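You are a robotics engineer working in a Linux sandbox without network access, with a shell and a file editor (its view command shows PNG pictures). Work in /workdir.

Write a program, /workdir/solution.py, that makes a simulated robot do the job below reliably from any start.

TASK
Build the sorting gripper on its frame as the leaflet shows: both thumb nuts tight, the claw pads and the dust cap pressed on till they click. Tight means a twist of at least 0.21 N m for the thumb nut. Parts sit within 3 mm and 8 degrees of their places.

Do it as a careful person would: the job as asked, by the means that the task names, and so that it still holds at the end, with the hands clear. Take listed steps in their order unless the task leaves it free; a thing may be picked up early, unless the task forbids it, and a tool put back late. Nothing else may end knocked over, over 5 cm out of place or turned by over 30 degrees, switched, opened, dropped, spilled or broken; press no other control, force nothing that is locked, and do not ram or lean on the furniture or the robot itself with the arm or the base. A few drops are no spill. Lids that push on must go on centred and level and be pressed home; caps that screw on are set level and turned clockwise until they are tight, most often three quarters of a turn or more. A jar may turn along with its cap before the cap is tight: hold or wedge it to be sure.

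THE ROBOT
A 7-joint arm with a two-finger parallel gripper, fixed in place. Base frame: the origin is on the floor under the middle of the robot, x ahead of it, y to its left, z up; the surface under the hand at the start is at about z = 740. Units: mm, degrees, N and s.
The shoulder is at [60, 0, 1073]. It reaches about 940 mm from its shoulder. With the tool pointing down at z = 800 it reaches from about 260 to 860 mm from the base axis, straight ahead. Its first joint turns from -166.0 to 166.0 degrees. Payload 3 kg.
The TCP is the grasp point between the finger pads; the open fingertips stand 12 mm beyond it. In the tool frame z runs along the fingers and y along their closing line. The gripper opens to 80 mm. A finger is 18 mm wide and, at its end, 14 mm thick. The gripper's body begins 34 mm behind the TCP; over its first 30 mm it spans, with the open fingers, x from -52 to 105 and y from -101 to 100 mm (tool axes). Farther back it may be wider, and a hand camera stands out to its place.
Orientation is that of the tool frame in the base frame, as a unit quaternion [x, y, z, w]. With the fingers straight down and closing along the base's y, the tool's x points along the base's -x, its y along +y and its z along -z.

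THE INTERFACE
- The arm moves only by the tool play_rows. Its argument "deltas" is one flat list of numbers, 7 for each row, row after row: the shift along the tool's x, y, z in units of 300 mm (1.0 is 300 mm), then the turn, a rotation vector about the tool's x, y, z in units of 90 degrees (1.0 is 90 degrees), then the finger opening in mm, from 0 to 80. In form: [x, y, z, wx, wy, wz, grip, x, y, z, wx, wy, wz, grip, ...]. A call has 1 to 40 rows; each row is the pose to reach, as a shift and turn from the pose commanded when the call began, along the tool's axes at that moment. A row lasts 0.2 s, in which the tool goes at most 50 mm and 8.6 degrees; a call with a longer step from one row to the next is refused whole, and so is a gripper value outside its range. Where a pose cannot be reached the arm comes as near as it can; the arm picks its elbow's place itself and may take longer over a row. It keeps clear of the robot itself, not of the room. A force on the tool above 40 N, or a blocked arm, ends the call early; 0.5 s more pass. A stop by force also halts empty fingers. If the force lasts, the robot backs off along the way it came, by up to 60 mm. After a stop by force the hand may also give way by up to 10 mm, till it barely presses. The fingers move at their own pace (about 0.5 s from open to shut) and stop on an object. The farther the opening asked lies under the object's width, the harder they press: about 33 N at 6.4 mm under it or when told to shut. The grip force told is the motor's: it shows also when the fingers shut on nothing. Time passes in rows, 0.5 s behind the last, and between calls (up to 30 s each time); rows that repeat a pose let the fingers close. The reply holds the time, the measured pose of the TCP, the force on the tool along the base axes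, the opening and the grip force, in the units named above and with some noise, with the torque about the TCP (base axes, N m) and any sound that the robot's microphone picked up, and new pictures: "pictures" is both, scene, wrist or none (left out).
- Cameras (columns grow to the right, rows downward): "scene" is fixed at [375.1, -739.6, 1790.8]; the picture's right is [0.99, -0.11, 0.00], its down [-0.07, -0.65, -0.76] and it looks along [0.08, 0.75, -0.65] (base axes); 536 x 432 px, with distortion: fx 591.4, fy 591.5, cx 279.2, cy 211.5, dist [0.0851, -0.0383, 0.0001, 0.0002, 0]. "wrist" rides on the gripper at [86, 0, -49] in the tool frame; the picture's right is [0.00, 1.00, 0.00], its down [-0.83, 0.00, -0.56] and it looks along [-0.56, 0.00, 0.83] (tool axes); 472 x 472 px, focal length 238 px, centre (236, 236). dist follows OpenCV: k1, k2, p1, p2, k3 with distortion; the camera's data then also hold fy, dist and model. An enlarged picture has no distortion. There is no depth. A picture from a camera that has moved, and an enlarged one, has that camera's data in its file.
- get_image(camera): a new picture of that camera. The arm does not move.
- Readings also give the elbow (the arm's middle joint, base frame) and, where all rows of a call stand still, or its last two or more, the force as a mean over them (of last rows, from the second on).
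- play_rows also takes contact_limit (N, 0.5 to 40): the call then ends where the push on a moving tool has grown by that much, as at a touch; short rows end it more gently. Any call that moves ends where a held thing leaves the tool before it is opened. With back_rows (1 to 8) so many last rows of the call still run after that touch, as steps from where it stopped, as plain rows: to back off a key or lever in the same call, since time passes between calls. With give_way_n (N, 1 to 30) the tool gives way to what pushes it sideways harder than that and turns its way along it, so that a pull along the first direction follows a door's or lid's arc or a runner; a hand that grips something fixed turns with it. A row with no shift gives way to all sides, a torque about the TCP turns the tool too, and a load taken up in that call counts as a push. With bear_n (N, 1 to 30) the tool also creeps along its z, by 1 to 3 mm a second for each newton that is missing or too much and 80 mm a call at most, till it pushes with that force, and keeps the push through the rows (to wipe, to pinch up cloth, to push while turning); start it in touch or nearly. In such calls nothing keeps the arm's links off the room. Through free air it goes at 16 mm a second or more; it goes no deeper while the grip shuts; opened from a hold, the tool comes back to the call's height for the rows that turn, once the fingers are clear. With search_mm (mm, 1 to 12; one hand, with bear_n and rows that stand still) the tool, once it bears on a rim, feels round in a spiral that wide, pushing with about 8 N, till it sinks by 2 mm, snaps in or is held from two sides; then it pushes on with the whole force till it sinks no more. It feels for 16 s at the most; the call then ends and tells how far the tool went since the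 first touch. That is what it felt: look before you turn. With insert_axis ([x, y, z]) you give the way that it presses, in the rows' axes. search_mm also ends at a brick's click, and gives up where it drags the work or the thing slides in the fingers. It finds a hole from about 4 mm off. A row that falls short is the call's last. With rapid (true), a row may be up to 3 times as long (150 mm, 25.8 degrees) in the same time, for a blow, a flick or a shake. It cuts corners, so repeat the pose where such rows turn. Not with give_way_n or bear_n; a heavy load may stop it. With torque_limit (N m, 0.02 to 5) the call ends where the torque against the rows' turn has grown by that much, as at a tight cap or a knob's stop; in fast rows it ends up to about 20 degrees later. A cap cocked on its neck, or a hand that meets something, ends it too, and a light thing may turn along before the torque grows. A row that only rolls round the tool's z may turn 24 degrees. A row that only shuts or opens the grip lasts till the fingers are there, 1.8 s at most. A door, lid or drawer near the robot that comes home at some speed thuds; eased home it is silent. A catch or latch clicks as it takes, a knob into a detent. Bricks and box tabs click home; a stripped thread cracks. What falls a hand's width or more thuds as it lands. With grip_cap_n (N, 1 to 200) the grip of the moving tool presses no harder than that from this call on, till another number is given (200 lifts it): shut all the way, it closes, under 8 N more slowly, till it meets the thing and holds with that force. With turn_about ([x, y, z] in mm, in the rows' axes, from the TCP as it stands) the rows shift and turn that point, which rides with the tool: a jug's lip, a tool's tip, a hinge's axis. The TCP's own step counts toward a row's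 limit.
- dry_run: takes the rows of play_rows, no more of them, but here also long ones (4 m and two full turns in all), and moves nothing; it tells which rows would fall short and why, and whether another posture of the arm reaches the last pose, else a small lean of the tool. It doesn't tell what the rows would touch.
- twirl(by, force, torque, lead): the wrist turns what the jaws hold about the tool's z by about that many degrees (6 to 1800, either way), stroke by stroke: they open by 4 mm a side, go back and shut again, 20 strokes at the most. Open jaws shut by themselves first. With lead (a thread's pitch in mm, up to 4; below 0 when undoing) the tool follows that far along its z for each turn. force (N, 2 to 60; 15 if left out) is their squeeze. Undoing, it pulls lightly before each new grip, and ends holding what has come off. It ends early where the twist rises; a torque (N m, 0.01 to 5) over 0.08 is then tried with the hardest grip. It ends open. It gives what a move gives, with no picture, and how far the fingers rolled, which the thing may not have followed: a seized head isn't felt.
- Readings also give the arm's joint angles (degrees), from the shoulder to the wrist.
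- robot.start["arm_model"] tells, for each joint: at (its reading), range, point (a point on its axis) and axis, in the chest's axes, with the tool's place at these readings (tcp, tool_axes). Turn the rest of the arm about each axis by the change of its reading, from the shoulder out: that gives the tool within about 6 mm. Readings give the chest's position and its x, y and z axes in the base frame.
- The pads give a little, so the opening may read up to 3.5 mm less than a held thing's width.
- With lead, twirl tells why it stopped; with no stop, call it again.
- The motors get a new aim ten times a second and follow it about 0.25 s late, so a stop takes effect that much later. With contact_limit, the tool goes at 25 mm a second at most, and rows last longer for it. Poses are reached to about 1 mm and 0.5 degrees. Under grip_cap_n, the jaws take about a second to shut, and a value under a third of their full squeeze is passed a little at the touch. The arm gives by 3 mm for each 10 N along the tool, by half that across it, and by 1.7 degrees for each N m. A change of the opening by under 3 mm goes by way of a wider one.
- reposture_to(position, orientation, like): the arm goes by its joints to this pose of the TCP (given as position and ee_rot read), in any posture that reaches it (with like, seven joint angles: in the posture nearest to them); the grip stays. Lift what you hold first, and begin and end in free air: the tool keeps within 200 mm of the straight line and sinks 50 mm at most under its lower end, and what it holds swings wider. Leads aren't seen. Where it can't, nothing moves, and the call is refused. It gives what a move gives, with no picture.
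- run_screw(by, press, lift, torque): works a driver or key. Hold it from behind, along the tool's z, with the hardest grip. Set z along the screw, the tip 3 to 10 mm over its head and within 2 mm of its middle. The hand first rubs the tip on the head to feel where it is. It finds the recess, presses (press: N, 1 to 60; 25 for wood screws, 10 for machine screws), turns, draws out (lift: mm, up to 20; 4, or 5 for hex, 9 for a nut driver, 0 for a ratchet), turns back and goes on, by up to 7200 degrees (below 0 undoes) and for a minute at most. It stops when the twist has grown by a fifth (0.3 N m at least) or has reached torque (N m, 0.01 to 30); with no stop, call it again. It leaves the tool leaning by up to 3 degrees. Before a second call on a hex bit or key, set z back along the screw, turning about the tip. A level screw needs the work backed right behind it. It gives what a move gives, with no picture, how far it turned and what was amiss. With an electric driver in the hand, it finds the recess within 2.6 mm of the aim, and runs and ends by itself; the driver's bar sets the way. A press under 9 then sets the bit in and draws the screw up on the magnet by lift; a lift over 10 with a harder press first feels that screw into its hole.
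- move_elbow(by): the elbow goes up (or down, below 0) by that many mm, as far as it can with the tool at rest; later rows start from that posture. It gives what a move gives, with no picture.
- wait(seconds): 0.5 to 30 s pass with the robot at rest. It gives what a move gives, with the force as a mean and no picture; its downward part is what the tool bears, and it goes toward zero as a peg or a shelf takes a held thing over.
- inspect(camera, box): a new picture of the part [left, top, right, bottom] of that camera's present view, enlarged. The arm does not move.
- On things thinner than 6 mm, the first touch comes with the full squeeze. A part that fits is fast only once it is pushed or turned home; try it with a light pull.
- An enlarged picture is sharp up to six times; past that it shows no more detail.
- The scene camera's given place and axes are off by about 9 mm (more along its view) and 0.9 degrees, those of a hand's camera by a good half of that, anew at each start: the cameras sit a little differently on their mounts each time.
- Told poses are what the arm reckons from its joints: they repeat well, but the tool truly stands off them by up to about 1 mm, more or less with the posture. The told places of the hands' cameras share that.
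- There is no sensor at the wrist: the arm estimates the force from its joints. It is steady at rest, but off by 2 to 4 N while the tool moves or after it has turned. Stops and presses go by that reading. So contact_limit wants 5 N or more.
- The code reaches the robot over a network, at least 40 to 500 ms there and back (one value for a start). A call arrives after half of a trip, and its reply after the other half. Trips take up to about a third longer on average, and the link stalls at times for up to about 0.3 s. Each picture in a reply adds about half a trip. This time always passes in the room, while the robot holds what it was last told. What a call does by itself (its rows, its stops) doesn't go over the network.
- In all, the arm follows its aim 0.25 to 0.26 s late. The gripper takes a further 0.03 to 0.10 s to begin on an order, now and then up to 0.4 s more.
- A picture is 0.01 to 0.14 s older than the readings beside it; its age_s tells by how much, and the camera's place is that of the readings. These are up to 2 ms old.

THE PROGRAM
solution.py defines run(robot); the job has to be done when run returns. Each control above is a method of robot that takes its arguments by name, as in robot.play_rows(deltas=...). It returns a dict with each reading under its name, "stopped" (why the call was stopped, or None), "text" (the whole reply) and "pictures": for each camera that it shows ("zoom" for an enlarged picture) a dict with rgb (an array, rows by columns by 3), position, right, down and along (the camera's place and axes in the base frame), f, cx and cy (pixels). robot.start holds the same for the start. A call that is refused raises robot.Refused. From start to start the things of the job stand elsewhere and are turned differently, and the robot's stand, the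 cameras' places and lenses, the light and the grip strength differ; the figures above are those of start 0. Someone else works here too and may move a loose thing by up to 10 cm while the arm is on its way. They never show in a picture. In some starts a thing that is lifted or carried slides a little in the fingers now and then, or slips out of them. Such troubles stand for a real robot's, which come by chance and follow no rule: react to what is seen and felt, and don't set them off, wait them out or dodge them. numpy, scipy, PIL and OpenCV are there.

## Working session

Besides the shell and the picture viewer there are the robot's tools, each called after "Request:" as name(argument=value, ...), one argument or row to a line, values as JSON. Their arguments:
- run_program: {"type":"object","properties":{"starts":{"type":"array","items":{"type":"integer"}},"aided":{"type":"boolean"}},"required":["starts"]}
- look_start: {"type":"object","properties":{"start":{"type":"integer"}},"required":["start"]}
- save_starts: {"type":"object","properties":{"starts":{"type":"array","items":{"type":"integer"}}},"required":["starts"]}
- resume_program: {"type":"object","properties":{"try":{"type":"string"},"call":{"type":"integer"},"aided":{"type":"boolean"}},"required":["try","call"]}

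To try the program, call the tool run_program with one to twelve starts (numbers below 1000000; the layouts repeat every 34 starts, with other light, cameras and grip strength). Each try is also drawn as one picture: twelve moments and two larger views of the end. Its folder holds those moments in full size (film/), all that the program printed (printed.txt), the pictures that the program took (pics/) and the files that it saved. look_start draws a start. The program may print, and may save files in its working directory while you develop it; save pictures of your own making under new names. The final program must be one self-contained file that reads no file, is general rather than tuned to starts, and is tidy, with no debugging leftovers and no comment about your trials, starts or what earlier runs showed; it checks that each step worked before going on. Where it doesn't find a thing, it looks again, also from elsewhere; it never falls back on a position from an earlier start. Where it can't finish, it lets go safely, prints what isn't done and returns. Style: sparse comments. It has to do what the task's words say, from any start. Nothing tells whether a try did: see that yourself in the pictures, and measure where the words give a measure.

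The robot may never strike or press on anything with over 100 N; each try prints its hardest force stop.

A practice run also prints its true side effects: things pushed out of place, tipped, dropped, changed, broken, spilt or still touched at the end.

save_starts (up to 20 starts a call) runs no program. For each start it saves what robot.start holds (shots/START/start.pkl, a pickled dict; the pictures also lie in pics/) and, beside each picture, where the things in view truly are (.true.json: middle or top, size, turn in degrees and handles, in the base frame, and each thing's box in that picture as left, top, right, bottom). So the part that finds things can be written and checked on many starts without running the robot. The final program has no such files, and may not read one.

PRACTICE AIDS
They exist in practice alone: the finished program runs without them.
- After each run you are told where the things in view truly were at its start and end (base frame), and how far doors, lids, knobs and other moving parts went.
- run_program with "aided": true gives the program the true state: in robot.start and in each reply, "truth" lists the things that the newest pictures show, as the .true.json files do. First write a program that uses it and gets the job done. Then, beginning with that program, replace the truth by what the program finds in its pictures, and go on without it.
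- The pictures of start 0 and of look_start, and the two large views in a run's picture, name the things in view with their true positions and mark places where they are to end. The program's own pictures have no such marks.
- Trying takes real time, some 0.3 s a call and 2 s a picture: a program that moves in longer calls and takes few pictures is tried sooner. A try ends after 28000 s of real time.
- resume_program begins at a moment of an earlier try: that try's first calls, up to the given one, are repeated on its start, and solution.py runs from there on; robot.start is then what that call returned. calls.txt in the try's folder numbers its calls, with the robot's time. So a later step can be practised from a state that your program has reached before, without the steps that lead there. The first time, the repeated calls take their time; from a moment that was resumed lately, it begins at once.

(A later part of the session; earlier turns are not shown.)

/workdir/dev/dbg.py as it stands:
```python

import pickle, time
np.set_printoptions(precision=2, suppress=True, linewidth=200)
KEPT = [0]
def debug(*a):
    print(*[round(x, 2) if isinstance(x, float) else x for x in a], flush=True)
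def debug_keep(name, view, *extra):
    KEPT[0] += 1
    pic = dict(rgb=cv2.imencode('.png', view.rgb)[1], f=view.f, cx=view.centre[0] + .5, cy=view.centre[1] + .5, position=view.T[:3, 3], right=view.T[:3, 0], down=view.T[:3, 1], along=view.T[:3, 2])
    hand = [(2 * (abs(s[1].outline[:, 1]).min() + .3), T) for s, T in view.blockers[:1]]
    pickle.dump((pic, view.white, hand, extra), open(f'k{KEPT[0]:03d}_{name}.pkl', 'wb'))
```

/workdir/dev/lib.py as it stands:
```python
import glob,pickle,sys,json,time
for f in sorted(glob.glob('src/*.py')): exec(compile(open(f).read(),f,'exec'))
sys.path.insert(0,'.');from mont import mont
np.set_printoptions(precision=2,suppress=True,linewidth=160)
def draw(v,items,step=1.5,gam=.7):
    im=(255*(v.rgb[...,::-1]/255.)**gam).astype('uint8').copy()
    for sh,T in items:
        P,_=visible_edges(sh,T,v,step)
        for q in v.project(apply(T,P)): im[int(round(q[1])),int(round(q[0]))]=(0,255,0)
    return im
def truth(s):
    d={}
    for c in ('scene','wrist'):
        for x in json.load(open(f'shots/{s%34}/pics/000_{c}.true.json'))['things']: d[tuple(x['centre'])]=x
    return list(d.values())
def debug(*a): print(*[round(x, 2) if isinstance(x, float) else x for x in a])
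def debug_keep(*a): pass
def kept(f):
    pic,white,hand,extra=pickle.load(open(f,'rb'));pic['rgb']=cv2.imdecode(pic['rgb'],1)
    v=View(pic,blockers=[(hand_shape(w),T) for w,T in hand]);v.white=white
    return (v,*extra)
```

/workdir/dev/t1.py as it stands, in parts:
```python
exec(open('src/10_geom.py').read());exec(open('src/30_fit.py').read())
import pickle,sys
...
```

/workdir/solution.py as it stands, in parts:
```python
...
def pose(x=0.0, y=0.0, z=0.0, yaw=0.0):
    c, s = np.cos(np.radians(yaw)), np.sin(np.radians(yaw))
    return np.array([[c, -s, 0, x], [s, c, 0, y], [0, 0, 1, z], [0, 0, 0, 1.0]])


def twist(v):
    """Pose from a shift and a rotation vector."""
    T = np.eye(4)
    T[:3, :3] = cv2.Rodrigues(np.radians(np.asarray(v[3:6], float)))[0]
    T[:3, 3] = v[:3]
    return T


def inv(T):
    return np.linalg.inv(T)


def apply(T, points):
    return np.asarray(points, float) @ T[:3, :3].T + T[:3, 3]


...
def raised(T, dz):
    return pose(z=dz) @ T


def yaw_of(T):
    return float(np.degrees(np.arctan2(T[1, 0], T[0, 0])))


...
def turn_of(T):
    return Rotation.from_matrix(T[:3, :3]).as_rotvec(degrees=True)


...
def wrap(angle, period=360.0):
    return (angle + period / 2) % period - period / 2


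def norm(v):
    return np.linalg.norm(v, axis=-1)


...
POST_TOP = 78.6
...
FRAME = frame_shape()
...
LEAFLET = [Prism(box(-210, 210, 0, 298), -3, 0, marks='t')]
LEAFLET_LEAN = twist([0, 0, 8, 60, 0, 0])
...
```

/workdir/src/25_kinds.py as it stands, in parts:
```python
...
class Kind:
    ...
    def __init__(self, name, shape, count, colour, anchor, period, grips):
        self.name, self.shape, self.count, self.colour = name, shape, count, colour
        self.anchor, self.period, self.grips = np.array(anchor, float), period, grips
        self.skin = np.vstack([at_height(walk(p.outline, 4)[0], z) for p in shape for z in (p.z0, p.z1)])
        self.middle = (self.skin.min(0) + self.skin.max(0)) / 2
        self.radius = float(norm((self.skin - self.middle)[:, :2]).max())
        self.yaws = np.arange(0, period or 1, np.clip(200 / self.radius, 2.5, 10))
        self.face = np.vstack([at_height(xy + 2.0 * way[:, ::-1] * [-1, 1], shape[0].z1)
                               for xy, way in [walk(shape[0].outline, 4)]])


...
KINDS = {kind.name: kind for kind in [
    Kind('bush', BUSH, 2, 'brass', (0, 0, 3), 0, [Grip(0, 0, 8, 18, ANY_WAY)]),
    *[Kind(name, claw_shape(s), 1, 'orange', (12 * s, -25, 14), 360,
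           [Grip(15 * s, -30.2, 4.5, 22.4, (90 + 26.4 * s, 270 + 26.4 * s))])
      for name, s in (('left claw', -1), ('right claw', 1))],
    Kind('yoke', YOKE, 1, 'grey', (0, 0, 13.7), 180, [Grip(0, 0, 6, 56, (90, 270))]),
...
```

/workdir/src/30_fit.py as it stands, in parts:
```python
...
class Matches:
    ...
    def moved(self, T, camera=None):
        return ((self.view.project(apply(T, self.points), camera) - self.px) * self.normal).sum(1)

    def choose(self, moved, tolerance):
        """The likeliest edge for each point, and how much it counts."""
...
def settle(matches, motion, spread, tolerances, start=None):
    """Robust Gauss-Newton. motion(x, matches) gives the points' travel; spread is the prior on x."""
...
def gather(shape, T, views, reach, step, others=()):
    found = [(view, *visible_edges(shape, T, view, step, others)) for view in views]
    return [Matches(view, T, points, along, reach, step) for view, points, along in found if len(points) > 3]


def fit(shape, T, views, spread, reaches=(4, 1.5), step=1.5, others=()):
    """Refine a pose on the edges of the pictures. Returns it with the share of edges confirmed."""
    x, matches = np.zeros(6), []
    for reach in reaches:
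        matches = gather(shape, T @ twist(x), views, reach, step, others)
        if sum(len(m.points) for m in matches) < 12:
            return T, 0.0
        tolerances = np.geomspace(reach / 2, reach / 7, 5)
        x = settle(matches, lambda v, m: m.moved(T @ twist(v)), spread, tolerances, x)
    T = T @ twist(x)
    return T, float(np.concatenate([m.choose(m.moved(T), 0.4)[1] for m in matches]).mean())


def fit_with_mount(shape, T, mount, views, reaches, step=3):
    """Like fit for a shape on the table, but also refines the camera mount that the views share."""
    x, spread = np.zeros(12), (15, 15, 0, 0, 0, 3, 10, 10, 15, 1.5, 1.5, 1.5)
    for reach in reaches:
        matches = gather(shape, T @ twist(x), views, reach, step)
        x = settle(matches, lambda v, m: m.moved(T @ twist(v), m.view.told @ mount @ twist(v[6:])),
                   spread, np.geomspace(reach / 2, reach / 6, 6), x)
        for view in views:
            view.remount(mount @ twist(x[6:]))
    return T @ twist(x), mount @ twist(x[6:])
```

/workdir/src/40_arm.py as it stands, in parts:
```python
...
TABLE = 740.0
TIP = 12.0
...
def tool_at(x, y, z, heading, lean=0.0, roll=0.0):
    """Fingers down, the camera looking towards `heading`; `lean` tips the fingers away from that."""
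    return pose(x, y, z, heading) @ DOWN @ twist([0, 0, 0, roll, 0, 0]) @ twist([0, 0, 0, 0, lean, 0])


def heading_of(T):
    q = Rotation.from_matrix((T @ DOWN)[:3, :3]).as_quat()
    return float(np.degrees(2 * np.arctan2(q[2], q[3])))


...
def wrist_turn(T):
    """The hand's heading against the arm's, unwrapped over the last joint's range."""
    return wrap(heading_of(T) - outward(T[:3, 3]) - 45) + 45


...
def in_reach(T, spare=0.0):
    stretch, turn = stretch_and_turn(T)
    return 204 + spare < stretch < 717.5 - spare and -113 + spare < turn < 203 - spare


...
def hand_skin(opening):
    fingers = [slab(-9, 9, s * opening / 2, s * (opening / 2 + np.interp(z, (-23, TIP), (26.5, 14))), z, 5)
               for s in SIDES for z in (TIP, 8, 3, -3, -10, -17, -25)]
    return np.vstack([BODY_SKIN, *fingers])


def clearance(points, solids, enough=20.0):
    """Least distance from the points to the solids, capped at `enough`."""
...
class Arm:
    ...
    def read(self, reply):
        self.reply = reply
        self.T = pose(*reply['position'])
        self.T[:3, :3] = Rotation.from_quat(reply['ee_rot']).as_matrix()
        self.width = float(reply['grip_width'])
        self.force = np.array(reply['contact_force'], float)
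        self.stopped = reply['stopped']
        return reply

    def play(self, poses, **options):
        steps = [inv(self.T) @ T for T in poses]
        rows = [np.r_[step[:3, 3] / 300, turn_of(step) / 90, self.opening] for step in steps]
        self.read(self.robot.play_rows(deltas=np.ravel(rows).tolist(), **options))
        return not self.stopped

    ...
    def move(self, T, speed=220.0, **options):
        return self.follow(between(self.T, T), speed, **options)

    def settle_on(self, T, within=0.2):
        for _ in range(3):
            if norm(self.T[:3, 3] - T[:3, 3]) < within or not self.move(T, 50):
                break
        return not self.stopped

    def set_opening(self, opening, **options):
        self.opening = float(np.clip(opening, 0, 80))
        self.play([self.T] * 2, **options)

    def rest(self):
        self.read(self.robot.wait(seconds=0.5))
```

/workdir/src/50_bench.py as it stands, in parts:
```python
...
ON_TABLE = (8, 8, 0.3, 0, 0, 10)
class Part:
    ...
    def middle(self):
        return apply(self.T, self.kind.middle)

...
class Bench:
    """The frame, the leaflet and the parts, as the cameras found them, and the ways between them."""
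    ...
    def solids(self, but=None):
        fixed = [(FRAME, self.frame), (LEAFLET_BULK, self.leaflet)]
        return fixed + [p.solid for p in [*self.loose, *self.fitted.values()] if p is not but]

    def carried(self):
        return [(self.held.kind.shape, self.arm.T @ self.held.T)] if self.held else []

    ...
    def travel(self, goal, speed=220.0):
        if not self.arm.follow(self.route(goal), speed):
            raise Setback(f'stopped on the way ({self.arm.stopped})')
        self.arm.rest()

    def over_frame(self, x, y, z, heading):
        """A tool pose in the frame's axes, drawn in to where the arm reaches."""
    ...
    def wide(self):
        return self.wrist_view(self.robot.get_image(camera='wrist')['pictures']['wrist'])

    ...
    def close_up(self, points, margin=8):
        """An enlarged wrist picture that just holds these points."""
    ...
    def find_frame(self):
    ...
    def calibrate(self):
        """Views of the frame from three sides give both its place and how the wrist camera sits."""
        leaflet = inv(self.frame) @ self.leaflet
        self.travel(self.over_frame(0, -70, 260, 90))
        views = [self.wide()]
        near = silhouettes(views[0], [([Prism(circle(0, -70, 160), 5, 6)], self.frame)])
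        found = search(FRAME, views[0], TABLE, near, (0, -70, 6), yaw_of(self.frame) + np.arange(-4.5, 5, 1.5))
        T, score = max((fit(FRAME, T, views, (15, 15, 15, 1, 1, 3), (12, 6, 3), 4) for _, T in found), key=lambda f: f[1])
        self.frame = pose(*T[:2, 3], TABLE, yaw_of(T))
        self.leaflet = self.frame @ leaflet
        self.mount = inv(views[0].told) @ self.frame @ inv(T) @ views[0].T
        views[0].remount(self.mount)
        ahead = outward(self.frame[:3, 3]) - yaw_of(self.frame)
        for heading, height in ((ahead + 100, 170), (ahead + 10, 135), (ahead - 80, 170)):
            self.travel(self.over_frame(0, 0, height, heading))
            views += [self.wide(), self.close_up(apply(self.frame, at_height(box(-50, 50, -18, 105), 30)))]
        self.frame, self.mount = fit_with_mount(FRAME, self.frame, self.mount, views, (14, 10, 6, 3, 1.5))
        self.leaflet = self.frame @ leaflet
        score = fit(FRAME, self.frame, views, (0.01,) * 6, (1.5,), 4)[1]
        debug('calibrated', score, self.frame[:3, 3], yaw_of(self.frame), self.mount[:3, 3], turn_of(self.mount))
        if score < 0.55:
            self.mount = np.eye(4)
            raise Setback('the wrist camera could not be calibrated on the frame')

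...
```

View /tmp/a.png

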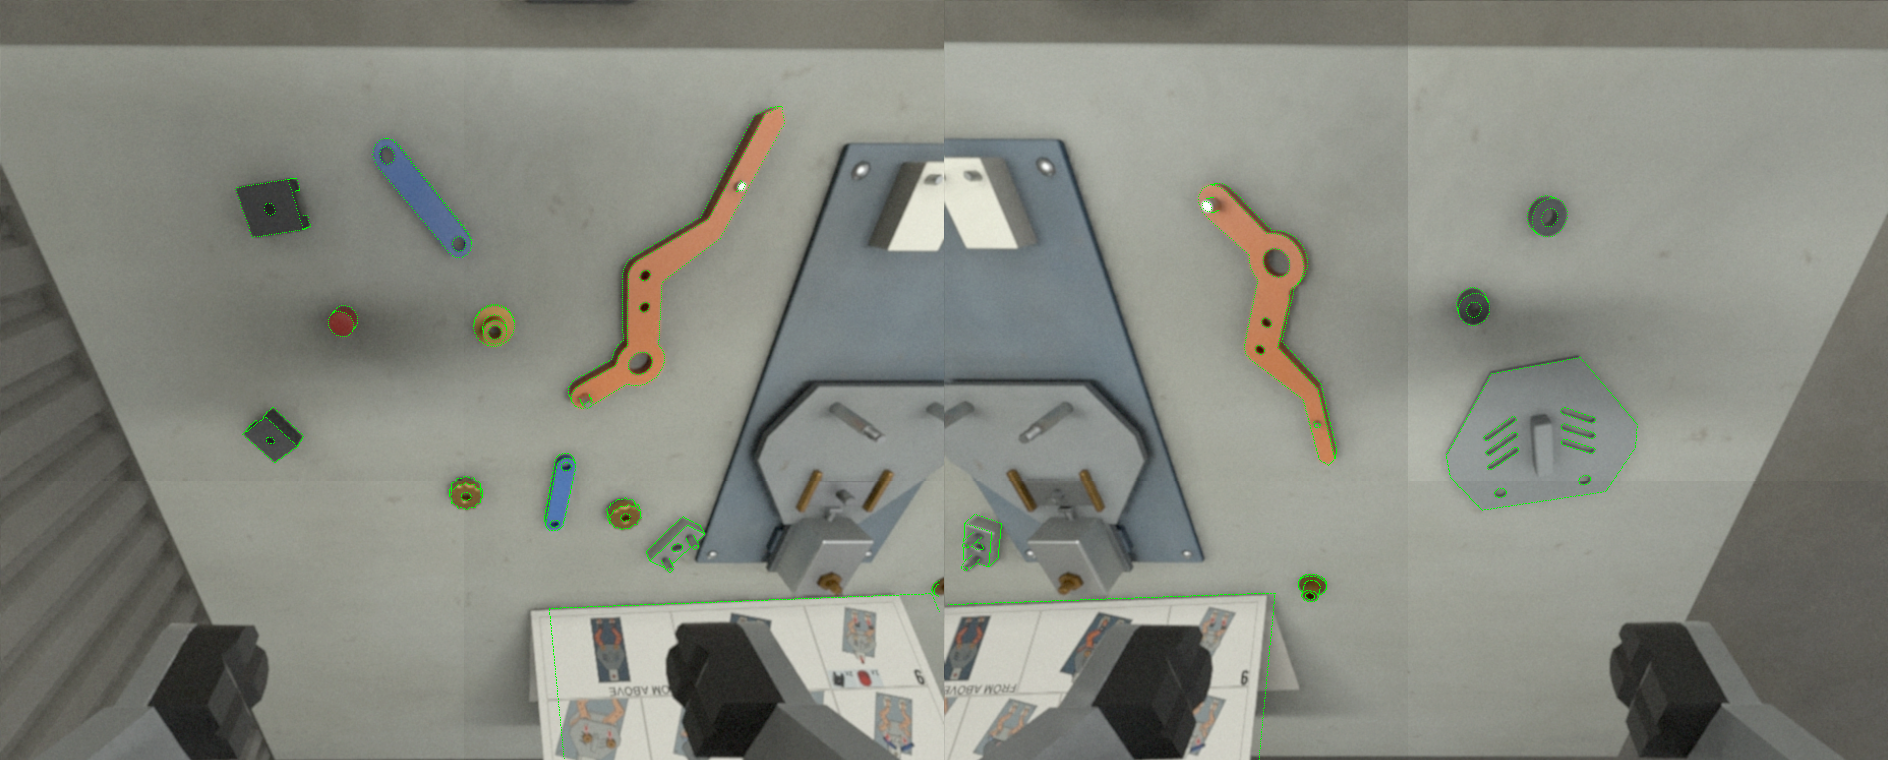

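```bash
cd /workdir; python3 - <<'E'
s=open('src/30_fit.py').read()
a=s.index('def fit(shape');b=s.index('def fit_with_mount')
s=s[:a]+'''def fit(shape, T, views, spread, reaches=(4, 1.5), step=1.5, others=(), about=np.eye(4)):
    """Refine a pose on the edges of the pictures. Returns it with the share of edges confirmed."""
    before, after = T @ about, inv(about)
    x, matches = np.zeros(6), []
    for reach in reaches:
        matches = gather(shape, before @ twist(x) @ after, views, reach, step, others)
        if sum(len(m.points) for m in matches) < 12:
            return T, 0.0
        tolerances = np.geomspace(reach / 2, reach / 7, 5)
        x = settle(matches, lambda v, m: m.moved(before @ twist(v) @ after), spread, tolerances, x)
    T = before @ twist(x) @ after
    return T, float(np.concatenate([m.choose(m.moved(T), 0.4)[1] for m in matches]).mean())


'''+s[b:]
open('src/30_fit.py','w').write(s)
s=open('src/25_kinds.py').read()
s=s.replace("        self.yaws =","        self.step = self.radius / 80 + 0.6\n        self.yaws =")
open('src/25_kinds.py','w').write(s)
s=open('src/50_bench.py').read()
s=s.replace("""        self.leaflet = self.frame @ leaflet
        score =""","""        self.leaflet = self.frame @ leaflet
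        T, score = fit(LEAFLET, self.leaflet, views[:1], (15, 15, 0, 0, 0, 3), (30, 15, 6), 6, about=inv(LEAFLET_LEAN))
        debug('leaflet', score, T[:3, 3] - self.leaflet[:3, 3], yaw_of(T) - yaw_of(self.leaflet))
        debug_keep('leaflet', views[0], self.leaflet, T)
        if score > 0.6:
            self.leaflet = T
        score =""")
open('src/50_bench.py','w').write(s)
s=open('src/40_arm.py').read()
s=s.replace("        self.stopped = reply['stopped']\n","        self.stopped = reply['stopped']\n        debug_reply(reply)\n")
open('src/40_arm.py','w').write(s)
E
cat >> dev/dbg.py <<'E'
USUAL = ('clock', 'position', 'ee_rot', 'contact_force', 'moment', 'grip_', 'joint', 'elbow', 'chest', 'mean')
def debug_reply(r):
    odd = [l for l in r['text'].split('\n') if not l.startswith(USUAL) and 'mean' not in l]
    if odd: debug('   ~', r['clock'], odd, r['contact_force'])
def d6(A, B):
    return np.r_[(inv(A) @ B)[:3, 3], turn_of(inv(A) @ B)]
E
cat >> dev/lib.py <<'E'
def debug_reply(r): pass
def d6(A, B): return np.r_[(inv(A) @ B)[:3, 3], turn_of(inv(A) @ B)]
E
cat > dev/m2.py <<'E'
STEPS=[('bush',pose(-40,0,25.4),POST_TOP),('bush',pose(40,0,25.4),POST_TOP),('left claw',pose(-40,0,28.4),POST_TOP),('right claw',pose(40,0,28.4),POST_TOP),
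 ('yoke',pose(0,85,28.5),42),('link',pose(-44,62.5,42.4,40.87),58.5),('link',pose(44,62.5,42.4,-40.87),58.5),('spacer',pose(-40,0,43),POST_TOP),('spacer',pose(40,0,43),POST_TOP),
 ('cover',pose(0,0,60.5),POST_TOP),('nut',pose(-40,0,65.5),POST_TOP),('nut',pose(40,0,65.5),POST_TOP),('pad',pose(-40,-128,30.4),47.4),('pad',pose(40,-128,30.4),47.4),('cap',pose(0,162,65.5),76.6)]
def seat_for(kind,seat,H):
    opts=[seat@pose(yaw=a) for a in np.arange(0,360,kind.period or 1)]
    return min(opts,key=lambda S:abs(wrap(heading_of(S@inv(H))-90)))
def grasp(b,part,seat):
    best=None
    for g in part.kind.grips:
        for h in g.headings:
            G=tool_at(g.x,g.y,g.tip+TIP,h);T=part.T@G
            if not in_reach(T,2): continue
            S=seat_for(part.kind,seat,inv(G))@G
            if not in_reach(b.frame@S,2): continue
            c=clearance(apply(T,hand_skin(g.width+14)),b.solids(part),10)
            cost=abs(wrist_turn(T)-10)/60+abs(wrap(heading_of(S)-90))/30-c
            if c>2 and (best is None or cost<best[0]): best=(cost,G,g)
    return best
def run(robot):
    b=Bench(robot);a=b.arm
    b.find_frame();b.calibrate()
    for x in robot.start['truth']:
        for k in KINDS.values():
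            if x['name'].endswith(k.name) or x['name'].startswith(k.name): b.loose.append(Part(k,pose(*x['centre'][:2],TABLE,x['yaw'])@pose(*-k.middle[:2])))
    for i,(name,seat,entry) in enumerate(STEPS):
        kind=KINDS[name];debug('=====',name,a.reply['clock'],a.reply['joint angles'])
        part=min((p for p in b.loose if p.kind is kind),key=lambda p:norm(p.middle-(b.frame@seat)[:3,3]))
        _,G,g=grasp(b,part,seat)
        a.opening=g.width+14
        b.travel(raised(part.T@G,45+.4*kind.radius))
        v=b.close_up(part.skin);T,sc=fit(kind.shape,part.T,[v],ON_TABLE,(4,2,1),kind.step,b.solids(part));debug('table',sc,d6(part.T,T));part.T=T;debug_keep('table',v,name,T)
        a.move(raised(T@G,25));a.move(T@G,25,contact_limit=10);debug('at',d6(T@G,a.T));a.settle_on(T@G);debug('at',d6(T@G,a.T))
        a.set_opening(0);debug('grip',a.width,a.reply['grip_force'],a.force,d6(T@G,a.T))
        b.loose.remove(part);b.held=Part(kind,inv(G))
        a.move(raised(a.T,45),100)
        seat=seat_for(kind,seat,b.held.T)
        b.travel(raised(b.frame@seat@G,entry+12-seat[2,3]),160)
        v=b.close_up(apply(a.T,b.held.skin));T,sc=fit(kind.shape,a.T@b.held.T,[v],(3,.5,3,.5,4,.7),(4,2,1),kind.step,b.solids(),about=G)
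        debug('hand',sc,d6(np.eye(4),inv(a.T)@T@G),a.width);debug_keep('hand',v,name,T,a.T,G);b.held.T=inv(a.T)@T
        v=b.wide();F,sc=fit(FRAME,b.frame,[v],(1,1,.5,0,0,.3),(2,1),2,[p.solid for p in b.fitted.values()]+b.carried());debug('frame',sc,d6(b.frame,F));debug_keep('frame',v,F)
        goal=F@seat@inv(b.held.T)
        a.settle_on(raised(goal,entry+3-seat[2,3]))
        a.move(raised(goal,-1),12,contact_limit=6);debug('in',d6(goal,a.T),a.force,a.reply['moment'])
        if name=='nut':
            r=a.read(robot.twirl(by=1800,force=20,torque=.3,lead=1.5));debug('twirl',d6(goal,a.T),a.width)
        else:
            if name in('pad','cap'):
                a.play([a.T]*12,bear_n=25);debug('press',d6(goal,a.T),a.force)
            elif a.T[2,3]-goal[2,3]>2.5:
                a.play([a.T]*5,bear_n=8,search_mm=3);debug('search',d6(goal,a.T),a.force)
                a.move(raised(a.T,goal[2,3]-1-a.T[2,3]),12,contact_limit=6);debug('in',d6(goal,a.T),a.force)
            a.set_opening(g.width+10)
        a.opening=g.width+10
        a.move(raised(a.T,55),100);b.held=None;a.rest()
        p=Part(kind,F@seat);v=b.close_up(p.skin);T,sc=fit(kind.shape,p.T,[v],(1,1,3,1,1,5),(4,2,1),kind.step,b.solids());debug('placed',sc,d6(p.T,T));debug_keep('placed',v,name,T);p.T=T
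        b.fitted[i]=p
    b.travel(b.over_frame(0,-70,220,90));b.wide()
E
cat src/*.py dev/dbg.py dev/m2.py > solution.py
```

```text
(no output)
```

Request:
run_program(
  starts=[22],
  aided=true,
)

```text
start 22: the program ran to its end; ended at 680 s after 353 calls; force stops 0; side effects: none; picture: runs/009_start22/film.png
truly, at the start (base frame, mm): flanged bush middle [685.0, 378.0, 749.0], turned -89.0 degrees; left claw middle [463.0, 328.0, 755.0], turned -75.0 degrees; drive link middle [743.0, -72.0, 745.0], turned 89.0 degrees; post spacer middle [405.0, 512.0, 749.0], turned 110.0 degrees; flanged bush middle [648.0, -116.0, 749.0], turned -42.0 degrees; right claw middle [531.0, -1.0, 755.0], turned -67.0 degrees; drive link middle [577.0, -130.0, 745.0], turned -119.0 degrees; post spacer middle [607.0, 317.0, 749.0], turned 77.0 degrees; drive yoke middle [376.0, -7.0, 755.0], turned -72.0 degrees; cover plate middle [556.0, 489.0, 754.0], turned -90.0 degrees; claw pad middle [473.0, -178.0, 749.0], turned -62.0 degrees; thumb nut middle [557.0, -223.0, 748.0], turned -40.0 degrees; claw pad middle [496.0, -283.0, 749.0], turned 31.0 degrees; thumb nut middle [692.0, -20.0, 748.0], turned 88.0 degrees; dust cap middle [704.0, -92.0, 748.0], turned -16.0 degrees
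truly, at the end (base frame, mm): left claw middle [494.0, 201.0, 784.0], turned -90.0 degrees; drive link middle [617.0, 194.0, 788.0], turned -50.0 degrees; post spacer middle [555.0, 110.0, 792.0], turned 43.0 degrees; right claw middle [495.0, 98.0, 784.0], turned -90.0 degrees; post spacer middle [555.0, 190.0, 792.0], turned 36.0 degrees; cover plate middle [608.0, 150.0, 815.0], turned -90.0 degrees; claw pad middle [427.0, 189.0, 780.0], turned -90.0 degrees; thumb nut middle [574.0, 128.0, 815.0], turned 151.0 degrees; claw pad middle [428.0, 110.0, 780.0], turned 90.0 degrees; thumb nut middle [540.0, 196.0, 822.0], turned -121.0 degrees; dust cap middle [717.0, 150.0, 816.0], turned -38.0 degrees; leaflet middle [902.0, 156.0, 873.0], turned -80.0 degrees
-0.02, 0.02]
   ~ 553.5 ['fingers rolled: 290.0', 'strokes: 3', 'stopped: the grip shut on nothing'] [6.7, 1.4, 0.7]
twirl [  2.37   0.09 -10.78  -0.09  -0.05 -69.35] 7.4
placed 0.19 [ 1.01  1.35 -3.38 -1.84 -1.09 -5.48]
===== pad 556.9 [11.6, 10.6, 0.9, 136.4, -0.6, 32.7, -41.2]
table 0.82 [-0.01 -0.33  0.13  0.    0.    0.21]
at [-0.64 -0.29  0.03  0.    0.   -0.02]
at [0.12 0.   0.03 0.   0.   0.56]
grip 28.4 44.9 [-0.5 -0.4  2.4] [0.2  0.05 0.03 0.   0.   0.56]
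hand 0.81 [-0.21 -0.1  -0.03 -0.01  0.36 -0.11] 28.4
frame 0.79 [ 0.4   0.19 -0.04  0.    0.   -0.11]
   ~ 587.0 ["stopped in row 5: the force on the tool changed by as much as was asked; the commanded pose now lies on the row's line, as far along as the tool got"] [0.0, 1.8, 4.8]
in [  0.28  -0.8  -12.98  -0.01   0.25   0.01] [0.  1.8 4.8] [-0.06, 0.04, -0.09]
   ~ 590.3 ['heard: snap'] [-4.6, -0.3, 17.8]
press [ 0.46 -0.5  -0.08 -0.01  0.36 -0.1 ] [-4.6 -0.3 17.8]
placed 0.85 [ 0.79 -0.54 -0.1   0.52 -1.41 -0.09]
===== pad 595.6 [29.0, 6.7, -1.5, 153.8, 0.3, 19.6, 27.3]
table 0.8 [ 0.91  0.11 -0.13  0.    0.    0.77]
at [-0.27 -0.08 -0.63  0.16  0.04  0.18]
at [ 0.39  0.57  0.17 -0.21 -0.14  0.08]
grip 28.4 44.8 [0.4 0.7 0.3] [ 0.24  0.24  0.17 -0.21 -0.14  0.08]
hand 0.85 [-0.19  0.01 -0.72  0.04 -0.05 -0.32] 28.4
frame 0.75 [-0.07  0.15  0.07  0.    0.    0.04]
   ~ 626.5 ["stopped in row 5: the force on the tool changed by as much as was asked; the commanded pose now lies on the row's line, as far along as the tool got"] [0.4, 1.0, 2.9]
in [  0.31  -0.6  -12.55  -0.08  -0.17  -0.27] [0.4 1.  2.9] [-0.05, 0.11, -0.13]
   ~ 630.0 ['heard: snap'] [-7.7, 0.6, 24.3]
press [-0.3  -0.2   0.35 -0.08 -0.28 -0.16] [-7.7  0.6 24.3]
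placed 0.83 [-0.5   0.93  0.59  0.26 -0.13 -0.07]
===== cap 635.8 [19.3, 3.8, -2.5, 159.2, 0.8, 16.9, 16.1]
table 0.85 [-0.26 -0.23 -0.41  0.    0.    4.42]
at [-0.06  0.35 -0.01 -0.22 -0.13 -0.07]
at [ 1.31  0.65  0.69 -0.22 -0.13 -0.18]
grip 17.6 44.6 [-0.4 -0.2  0.1] [ 1.11  0.62  0.49 -0.22 -0.13 -0.07]
hand 0.83 [ 1.57  0.19 -2.65 -0.24  5.33  0.03] 17.6
frame 0.86 [-0.03 -0.17  0.17  0.    0.   -0.02]
   ~ 665.5 ["stopped in row 3: the force on the tool changed by as much as was asked; the commanded pose now lies on the row's line, as far along as the tool got"] [1.4, 0.2, 1.1]
in [ -1.18  -0.29 -13.17  -0.02  -0.05  -0.33] [1.4 0.2 1.1] [-0.15, 0.29, -0.02]
press [-5.77  0.46 -2.1  -0.02 -0.85 -0.21] [-0.5 -3.8 23.9]
placed 0.83 [-0.11 -0.13  1.45 -0.15  0.27  3.61]
```

```bash
cd /workdir; D=$(ls -d runs/*|tail -1); cut -c1-330 $D/printed.txt | grep -v '^at'
```

```text
leaflet 0.76 [ 1.94 -5.86 -0.06] 0.5
calibrated 0.78 [555.01 150.05 740.  ] -90.0 [-1.46 -4.01 11.52] [-0.13  0.23  0.32]
===== bush 32.4 [18.8, 8.5, -1.9, 134.4, 0.7, 37.2, 79.4]
table 0.9 [-0.49  0.   -0.08  0.    0.   -1.12]
grip 16.6 44.9 [ 0.8  0.3 -1. ] [-0.35 -0.06  0.02  0.07  0.15  0.15]
hand 0.9 [ 0.15 -0.02 -0.16  0.06  0.04  0.  ] 16.6
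frame 0.81 [-0.06 -0.12  0.23  0.    0.   -0.01]
   ~ 69.8 ["stopped in row 25: the force on the tool changed by as much as was asked; the commanded pose now lies on the row's line, as far along as the tool got"] [-1.6, -0.4, -1.5]
in [-0.36  0.07 -0.32 -0.06 -0.07 -0.01] [-1.6 -0.4 -1.5] [0.21, -0.14, 0.1]
placed 0.91 [-0.58  0.15  0.14  0.07  0.09  0.58]
===== bush 74.6 [9.9, 19.9, 10.5, 131.4, -7.2, 29.1, 26.1]
table 0.85 [-0.19 -0.12 -0.26  0.    0.   -1.19]
grip 16.6 44.8 [ 1.9  0.1 -1.1] [-0.3  -0.48 -1.16  0.    0.11  0.02]
hand 0.92 [ 0.31 -0.02  0.88  0.38  0.15  0.03] 16.6
frame 0.82 [ 0.29 -0.33  0.15  0.    0.   -0.02]
   ~ 109.3 ["stopped in row 25: the force on the tool changed by as much as was asked; the commanded pose now lies on the row's line, as far along as the tool got"] [-0.2, 0.4, 1.9]
in [ 0.17  0.23 -0.37  0.15 -0.19 -0.11] [-0.2  0.4  1.9] [-0.08, 0.01, 0.32]
placed 0.9 [-0.21  0.43  0.21 -0.05 -0.03  1.66]
===== left claw 114.2 [3.8, 16.8, 8.2, 136.2, -5.0, 26.9, 15.9]
table 0.88 [ 0.58  0.13 -0.41  0.    0.   -0.42]
grip 23.2 44.9 [ 0.1 -1.3 -0.7] [ 0.59 -0.28  0.19  0.2  -0.25 -0.35]
hand 0.83 [-0.39  0.96 -0.26 -0.33  0.46 -2.29] 23.2
frame 0.79 [-0.13 -0.13  0.11  0.    0.   -0.02]
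in [ 0.36  0.67 -0.16 -0.04  0.16  0.  ] [-1.4 -1.8  0.2] [0.48, 0.0, 0.34]
placed 0.83 [-0.58 -0.2   0.51 -0.07 -1.27 -0.07]
===== right claw 151.3 [14.8, 17.3, 8.5, 135.9, -6.5, 27.1, 57.4]
table 0.86 [-0.66 -0.06 -0.18  0.    0.    0.35]
grip 23.4 45.0 [-1.2 -0.9  3.5] [ 0.01  0.52  0.22  0.06  0.15 -0.05]
hand 0.84 [ 0.09 -1.05  3.25  0.09 -4.49  2.14] 23.2
frame 0.77 [ 0.11 -0.21  0.13  0.    0.   -0.05]
   ~ 183.5 ["stopped in row 18: the force on the tool changed by as much as was asked; the commanded pose now lies on the row's line, as far along as the tool got"] [1.8, 0.3, 2.7]
in [  0.46  -0.47 -14.45   0.29  -0.31   0.24] [1.8 0.3 2.7] [0.15, 0.12, 0.03]
   ~ 188.0 ['the tool went since the first touch: [-1.6, -0.1, -14.3]', 'stopped in row 5: it sank and bears again, or is held from two sides; the commanded pose is now the measured one'] [1.6, -2.0, 2.4]
search [ 1.09 -0.01  0.15 -0.08  0.19  0.34] [ 1.6 -2.   2.4]
in [ 0.95  0.03  0.24 -0.08  0.19  0.34] [0.  1.7 1.7]
placed 0.83 [ 0.73 -0.72  0.19  0.1   0.39 -0.4 ]
===== yoke 193.9 [3.4, 13.8, 8.0, 139.4, -5.9, 31.6, -11.8]
table 0.85 [-0.04  0.4  -0.3   0.    0.    0.01]
grip 55.2 45.1 [ 1.2  0.5 -1.3] [ 0.02  0.16  0.4   0.28 -0.3  -0.3 ]
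hand 0.94 [ 0.58 -0.08 -0.67 -0.2  -0.01  0.03] 55.2
frame 0.8 [-0.13 -0.05  0.26  0.    0.    0.  ]
in [-0.16 -0.07 -0.41 -0.09  0.22 -0.42] [ 1.5 -0.3  2.3] [0.05, 0.34, 0.28]
placed 0.88 [-0.25 -0.39  0.45 -0.26  0.    0.33]
===== link 229.0 [7.3, 28.5, 7.3, 116.1, -6.0, 36.0, 18.1]
table 0.91 [ 0.12 -0.3  -0.22  0.    0.   -0.17]
grip 17.0 45.2 [-0.4 -1.8 -2.1] [ 0.03  0.7   0.08 -0.   -0.16  0.45]
hand 0.89 [-0.43 -0.05 -0.15 -0.03  0.11 -0.19] 17.0
frame 0.74 [0.15 0.01 0.25 0.   0.   0.  ]
   ~ 262.3 ["stopped in row 9: the force on the tool changed by as much as was asked; the commanded pose now lies on the row's line, as far along as the tool got"] [1.9, 0.6, 5.1]
in [-0.21 -0.   -0.1   0.07  0.06  0.39] [1.9 0.6 5.1] [-0.07, 0.14, 0.15]
placed 0.86 [ 0.04  0.24 -0.15 -0.21 -0.36 -0.28]
===== link 267.7 [20.5, 25.6, -1.3, 118.7, 0.7, 35.8, 68.4]
table 0.9 [ 0.08 -0.25 -0.18  0.    0.   -0.2 ]
grip 17.0 44.9 [-1.   0.2  0.8] [-0.12 -0.12  0.02  0.06 -0.1   0.14]
hand 0.86 [ 0.17 -0.05 -0.14  0.   -0.21  0.14] 17.0
frame 0.75 [-0.15  0.06  0.45  0.    0.   -0.06]
   ~ 295.0 ["stopped in row 5: the force on the tool changed by as much as was asked; the commanded pose now lies on the row's line, as far along as the tool got"] [0.6, -1.2, 2.8]
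in [ -0.46  -0.89 -13.6   -0.29   0.16   0.18] [ 0.6 -1.2  2.8] [-0.12, 0.25, 0.16]
   ~ 302.2 ['the tool went since the first touch: [-2.2, -0.8, -13.6]', 'stopped in row 5: it sank and bears again, or is held from two sides; the commanded pose is now the measured one'] [-2.1, -2.0, 2.4]
search [ 1.26  1.02  0.51 -0.01 -2.1   0.18] [-2.1 -2.   2.4]
in [ 1.13  0.86  0.41 -0.01 -2.1   0.18] [-0.1  0.4  1.3]
placed 0.89 [ 1.14 -0.79  0.02 -1.13  0.31 -0.22]
===== spacer 308.3 [-6.7, 23.4, 16.8, 124.9, -10.3, 31.5, -31.5]
table 0.86 [0.54 0.02 0.1  0.   0.   4.59]
grip 21.8 44.8 [-0.4 -1.1  0.9] [ 0.81  0.14 -0.    0.15 -0.07  0.11]
hand 0.95 [-0.75 -0.03  0.13 -0.05  0.32 -0.03] 21.8
frame 0.74 [ 0.09 -0.15  0.15  0.    0.    0.01]
   ~ 340.0 ["stopped in row 17: the force on the tool changed by as much as was asked; the commanded pose now lies on the row's line, as far along as the tool got"] [1.7, -0.2, 3.3]
in [-0.1   0.22 -0.63 -0.05 -0.02 -0.24] [ 1.7 -0.2  3.3] [-0.04, 0.05, 0.07]
placed 0.84 [ 0.26  0.15  0.26  0.08  0.04 -2.4 ]
===== spacer 345.1 [13.0, 17.8, 7.8, 131.5, -5.3, 30.9, 25.1]
table 0.93 [-0.22  0.01 -0.16  0.    0.   -2.53]
grip 22.0 44.7 [ 0.6 -0.1 -0.5] [-0.    0.29  0.04 -0.41 -0.   -0.1 ]
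hand 0.96 [ 0.1  -0.06 -0.21  0.33  0.22 -0.02] 22.0
frame 0.74 [-0.3  -0.08 -0.14  0.    0.    0.08]
   ~ 379.0 ["stopped in row 17: the force on the tool changed by as much as was asked; the commanded pose now lies on the row's line, as far along as the tool got"] [-1.0, 0.7, 1.1]
in [-0.02  0.09 -0.54  0.21 -0.24 -0.29] [-1.   0.7  1.1] [-0.07, -0.24, 0.2]
placed 0.88 [ 0.15  0.06  0.45 -0.04  0.16 -1.06]
===== cover 383.9 [5.5, 14.9, 6.8, 136.4, -3.6, 28.4, 14.9]
table 0.82 [0.35 0.04 0.35 0.   0.   0.24]
grip 16.0 45.0 [ 0.6  1.7 -0.4] [-0.66  0.54 -0.75  0.12 -0.23 -0.21]
hand 0.64 [ 2.   -0.37 -0.29 -0.25  1.13  0.01] 16.0
frame 0.79 [-0.28 -0.48  0.23  0.    0.    0.34]
   ~ 413.2 ["stopped in row 9: the force on the tool changed by as much as was asked; the commanded pose now lies on the row's line, as far along as the tool got"] [-0.4, 1.0, -4.7]
in [ 0.31  0.07 -6.43  0.22 -0.13 -0.  ] [-0.4  1.  -4.7] [-0.1, 0.09, -0.1]
   ~ 427.8 ['the tool went since the first touch: [-0.3, -0.1, -0.2]', 'stopped in row 5: it sank and bears again, or is held from two sides; the commanded pose is now the measured one'] [-2.6, 0.1, -3.4]
search [ 0.71 -0.51 -1.34 -0.24  0.56  0.46] [-2.6  0.1 -3.4]
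in [ 0.51 -0.51 -1.33 -0.24  0.56  0.46] [-1.2 -1.1  4.4]
placed 0.81 [-0.18  0.76  0.24  0.08  0.13 -0.39]
===== nut 434.4 [10.9, 19.7, 4.6, 124.2, -2.9, 35.7, 17.7]
table 0.82 [ 0.37 -0.43  0.14  0.    0.   -0.58]
grip 30.6 45.3 [ 0.9 -0.8 -1.2] [ 0.02 -0.36  0.24 -0.01  0.11 -0.1 ]
hand 0.81 [-1.46  0.01  0.25  0.11  0.25 -0.34] 30.6
frame 0.78 [ 0.2  -0.51  0.2   0.    0.   -0.06]
   ~ 463.2 ["stopped in row 4: the force on the tool changed by as much as was asked; the commanded pose now lies on the row's line, as far along as the tool got"] [-2.3, -0.1, 0.6]
in [ -0.6    0.56 -12.86   0.12   0.25   0.  ] [-2.3 -0.1  0.6] [-0.07, -0.31, 0.27]
   ~ 485.8 ['fingers rolled: 100.0', 'strokes: 2', 'stopped: the grip shut on nothing'] [2.2, 1.2, 2.2]
twirl [  6.14   1.82 -19.19  -0.18   0.43 -79.82] 17.0
placed 0.21 [ 2.8  -0.12 -3.78 -2.85  2.19  6.17]
===== nut 489.2 [16.9, 12.0, 4.6, 132.2, -1.4, 36.2, -41.8]
table 0.78 [ 0.66  0.56 -1.26  0.    0.   -0.15]
grip 30.6 44.8 [-1.   0.1  2.2] [ 0.33 -0.38  0.74 -0.14 -0.09  0.14]
hand 0.66 [ 2.65 -0.13 -2.87  0.05  0.34 -0.08] 30.6
frame 0.82 [-0.11 -0.28  0.49  0.    0.   -0.01]
   ~ 519.1 ["stopped in row 4: the force on the tool changed by as much as was asked; the commanded pose now lies on the row's line, as far along as the tool got"] [1.4, 1.7, -0.5]
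in [ -0.27   0.39 -13.96   0.    -0.    -0.27] [ 1.4  1.7 -0.5] [-0.21, -0.02, 0.02]
   ~ 553.5 ['fingers rolled: 290.0', 'strokes: 3', 'stopped: the grip shut on nothing'] [6.7, 1.4, 0.7]
twirl [  2.37   0.09 -10.78  -0.09  -0.05 -69.35] 7.4
placed 0.19 [ 1.01  1.35 -3.38 -1.84 -1.09 -5.48]
===== pad 556.9 [11.6, 10.6, 0.9, 136.4, -0.6, 32.7, -41.2]
table 0.82 [-0.01 -0.33  0.13  0.    0.    0.21]
grip 28.4 44.9 [-0.5 -0.4  2.4] [0.2  0.05 0.03 0.   0.   0.56]
hand 0.81 [-0.21 -0.1  -0.03 -0.01  0.36 -0.11] 28.4
frame 0.79 [ 0.4   0.19 -0.04  0.    0.   -0.11]
   ~ 587.0 ["stopped in row 5: the force on the tool changed by as much as was asked; the commanded pose now lies on the row's line, as far along as the tool got"] [0.0, 1.8, 4.8]
in [  0.28  -0.8  -12.98  -0.01   0.25   0.01] [0.  1.8 4.8] [-0.06, 0.04, -0.09]
   ~ 590.3 ['heard: snap'] [-4.6, -0.3, 17.8]
press [ 0.46 -0.5  -0.08 -0.01  0.36 -0.1 ] [-4.6 -0.3 17.8]
placed 0.85 [ 0.79 -0.54 -0.1   0.52 -1.41 -0.09]
===== pad 595.6 [29.0, 6.7, -1.5, 153.8, 0.3, 19.6, 27.3]
table 0.8 [ 0.91  0.11 -0.13  0.    0.    0.77]
grip 28.4 44.8 [0.4 0.7 0.3] [ 0.24  0.24  0.17 -0.21 -0.14  0.08]
hand 0.85 [-0.19  0.01 -0.72  0.04 -0.05 -0.32] 28.4
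frame 0.75 [-0.07  0.15  0.07  0.    0.    0.04]
   ~ 626.5 ["stopped in row 5: the force on the tool changed by as much as was asked; the commanded pose now lies on the row's line, as far along as the tool got"] [0.4, 1.0, 2.9]
in [  0.31  -0.6  -12.55  -0.08  -0.17  -0.27] [0.4 1.  2.9] [-0.05, 0.11, -0.13]
   ~ 630.0 ['heard: snap'] [-7.7, 0.6, 24.3]
press [-0.3  -0.2   0.35 -0.08 -0.28 -0.16] [-7.7  0.6 24.3]
placed 0.83 [-0.5   0.93  0.59  0.26 -0.13 -0.07]
===== cap 635.8 [19.3, 3.8, -2.5, 159.2, 0.8, 16.9, 16.1]
table 0.85 [-0.26 -0.23 -0.41  0.    0.    4.42]
grip 17.6 44.6 [-0.4 -0.2  0.1] [ 1.11  0.62  0.49 -0.22 -0.13 -0.07]
hand 0.83 [ 1.57  0.19 -2.65 -0.24  5.33  0.03] 17.6
frame 0.86 [-0.03 -0.17  0.17  0.    0.   -0.02]
   ~ 665.5 ["stopped in row 3: the force on the tool changed by as much as was asked; the commanded pose now lies on the row's line, as far along as the tool got"] [1.4, 0.2, 1.1]
in [ -1.18  -0.29 -13.17  -0.02  -0.05  -0.33] [1.4 0.2 1.1] [-0.15, 0.29, -0.02]
press [-5.77  0.46 -2.1  -0.02 -0.85 -0.21] [-0.5 -3.8 23.9]
placed 0.83 [-0.11 -0.13  1.45 -0.15  0.27  3.61]
```

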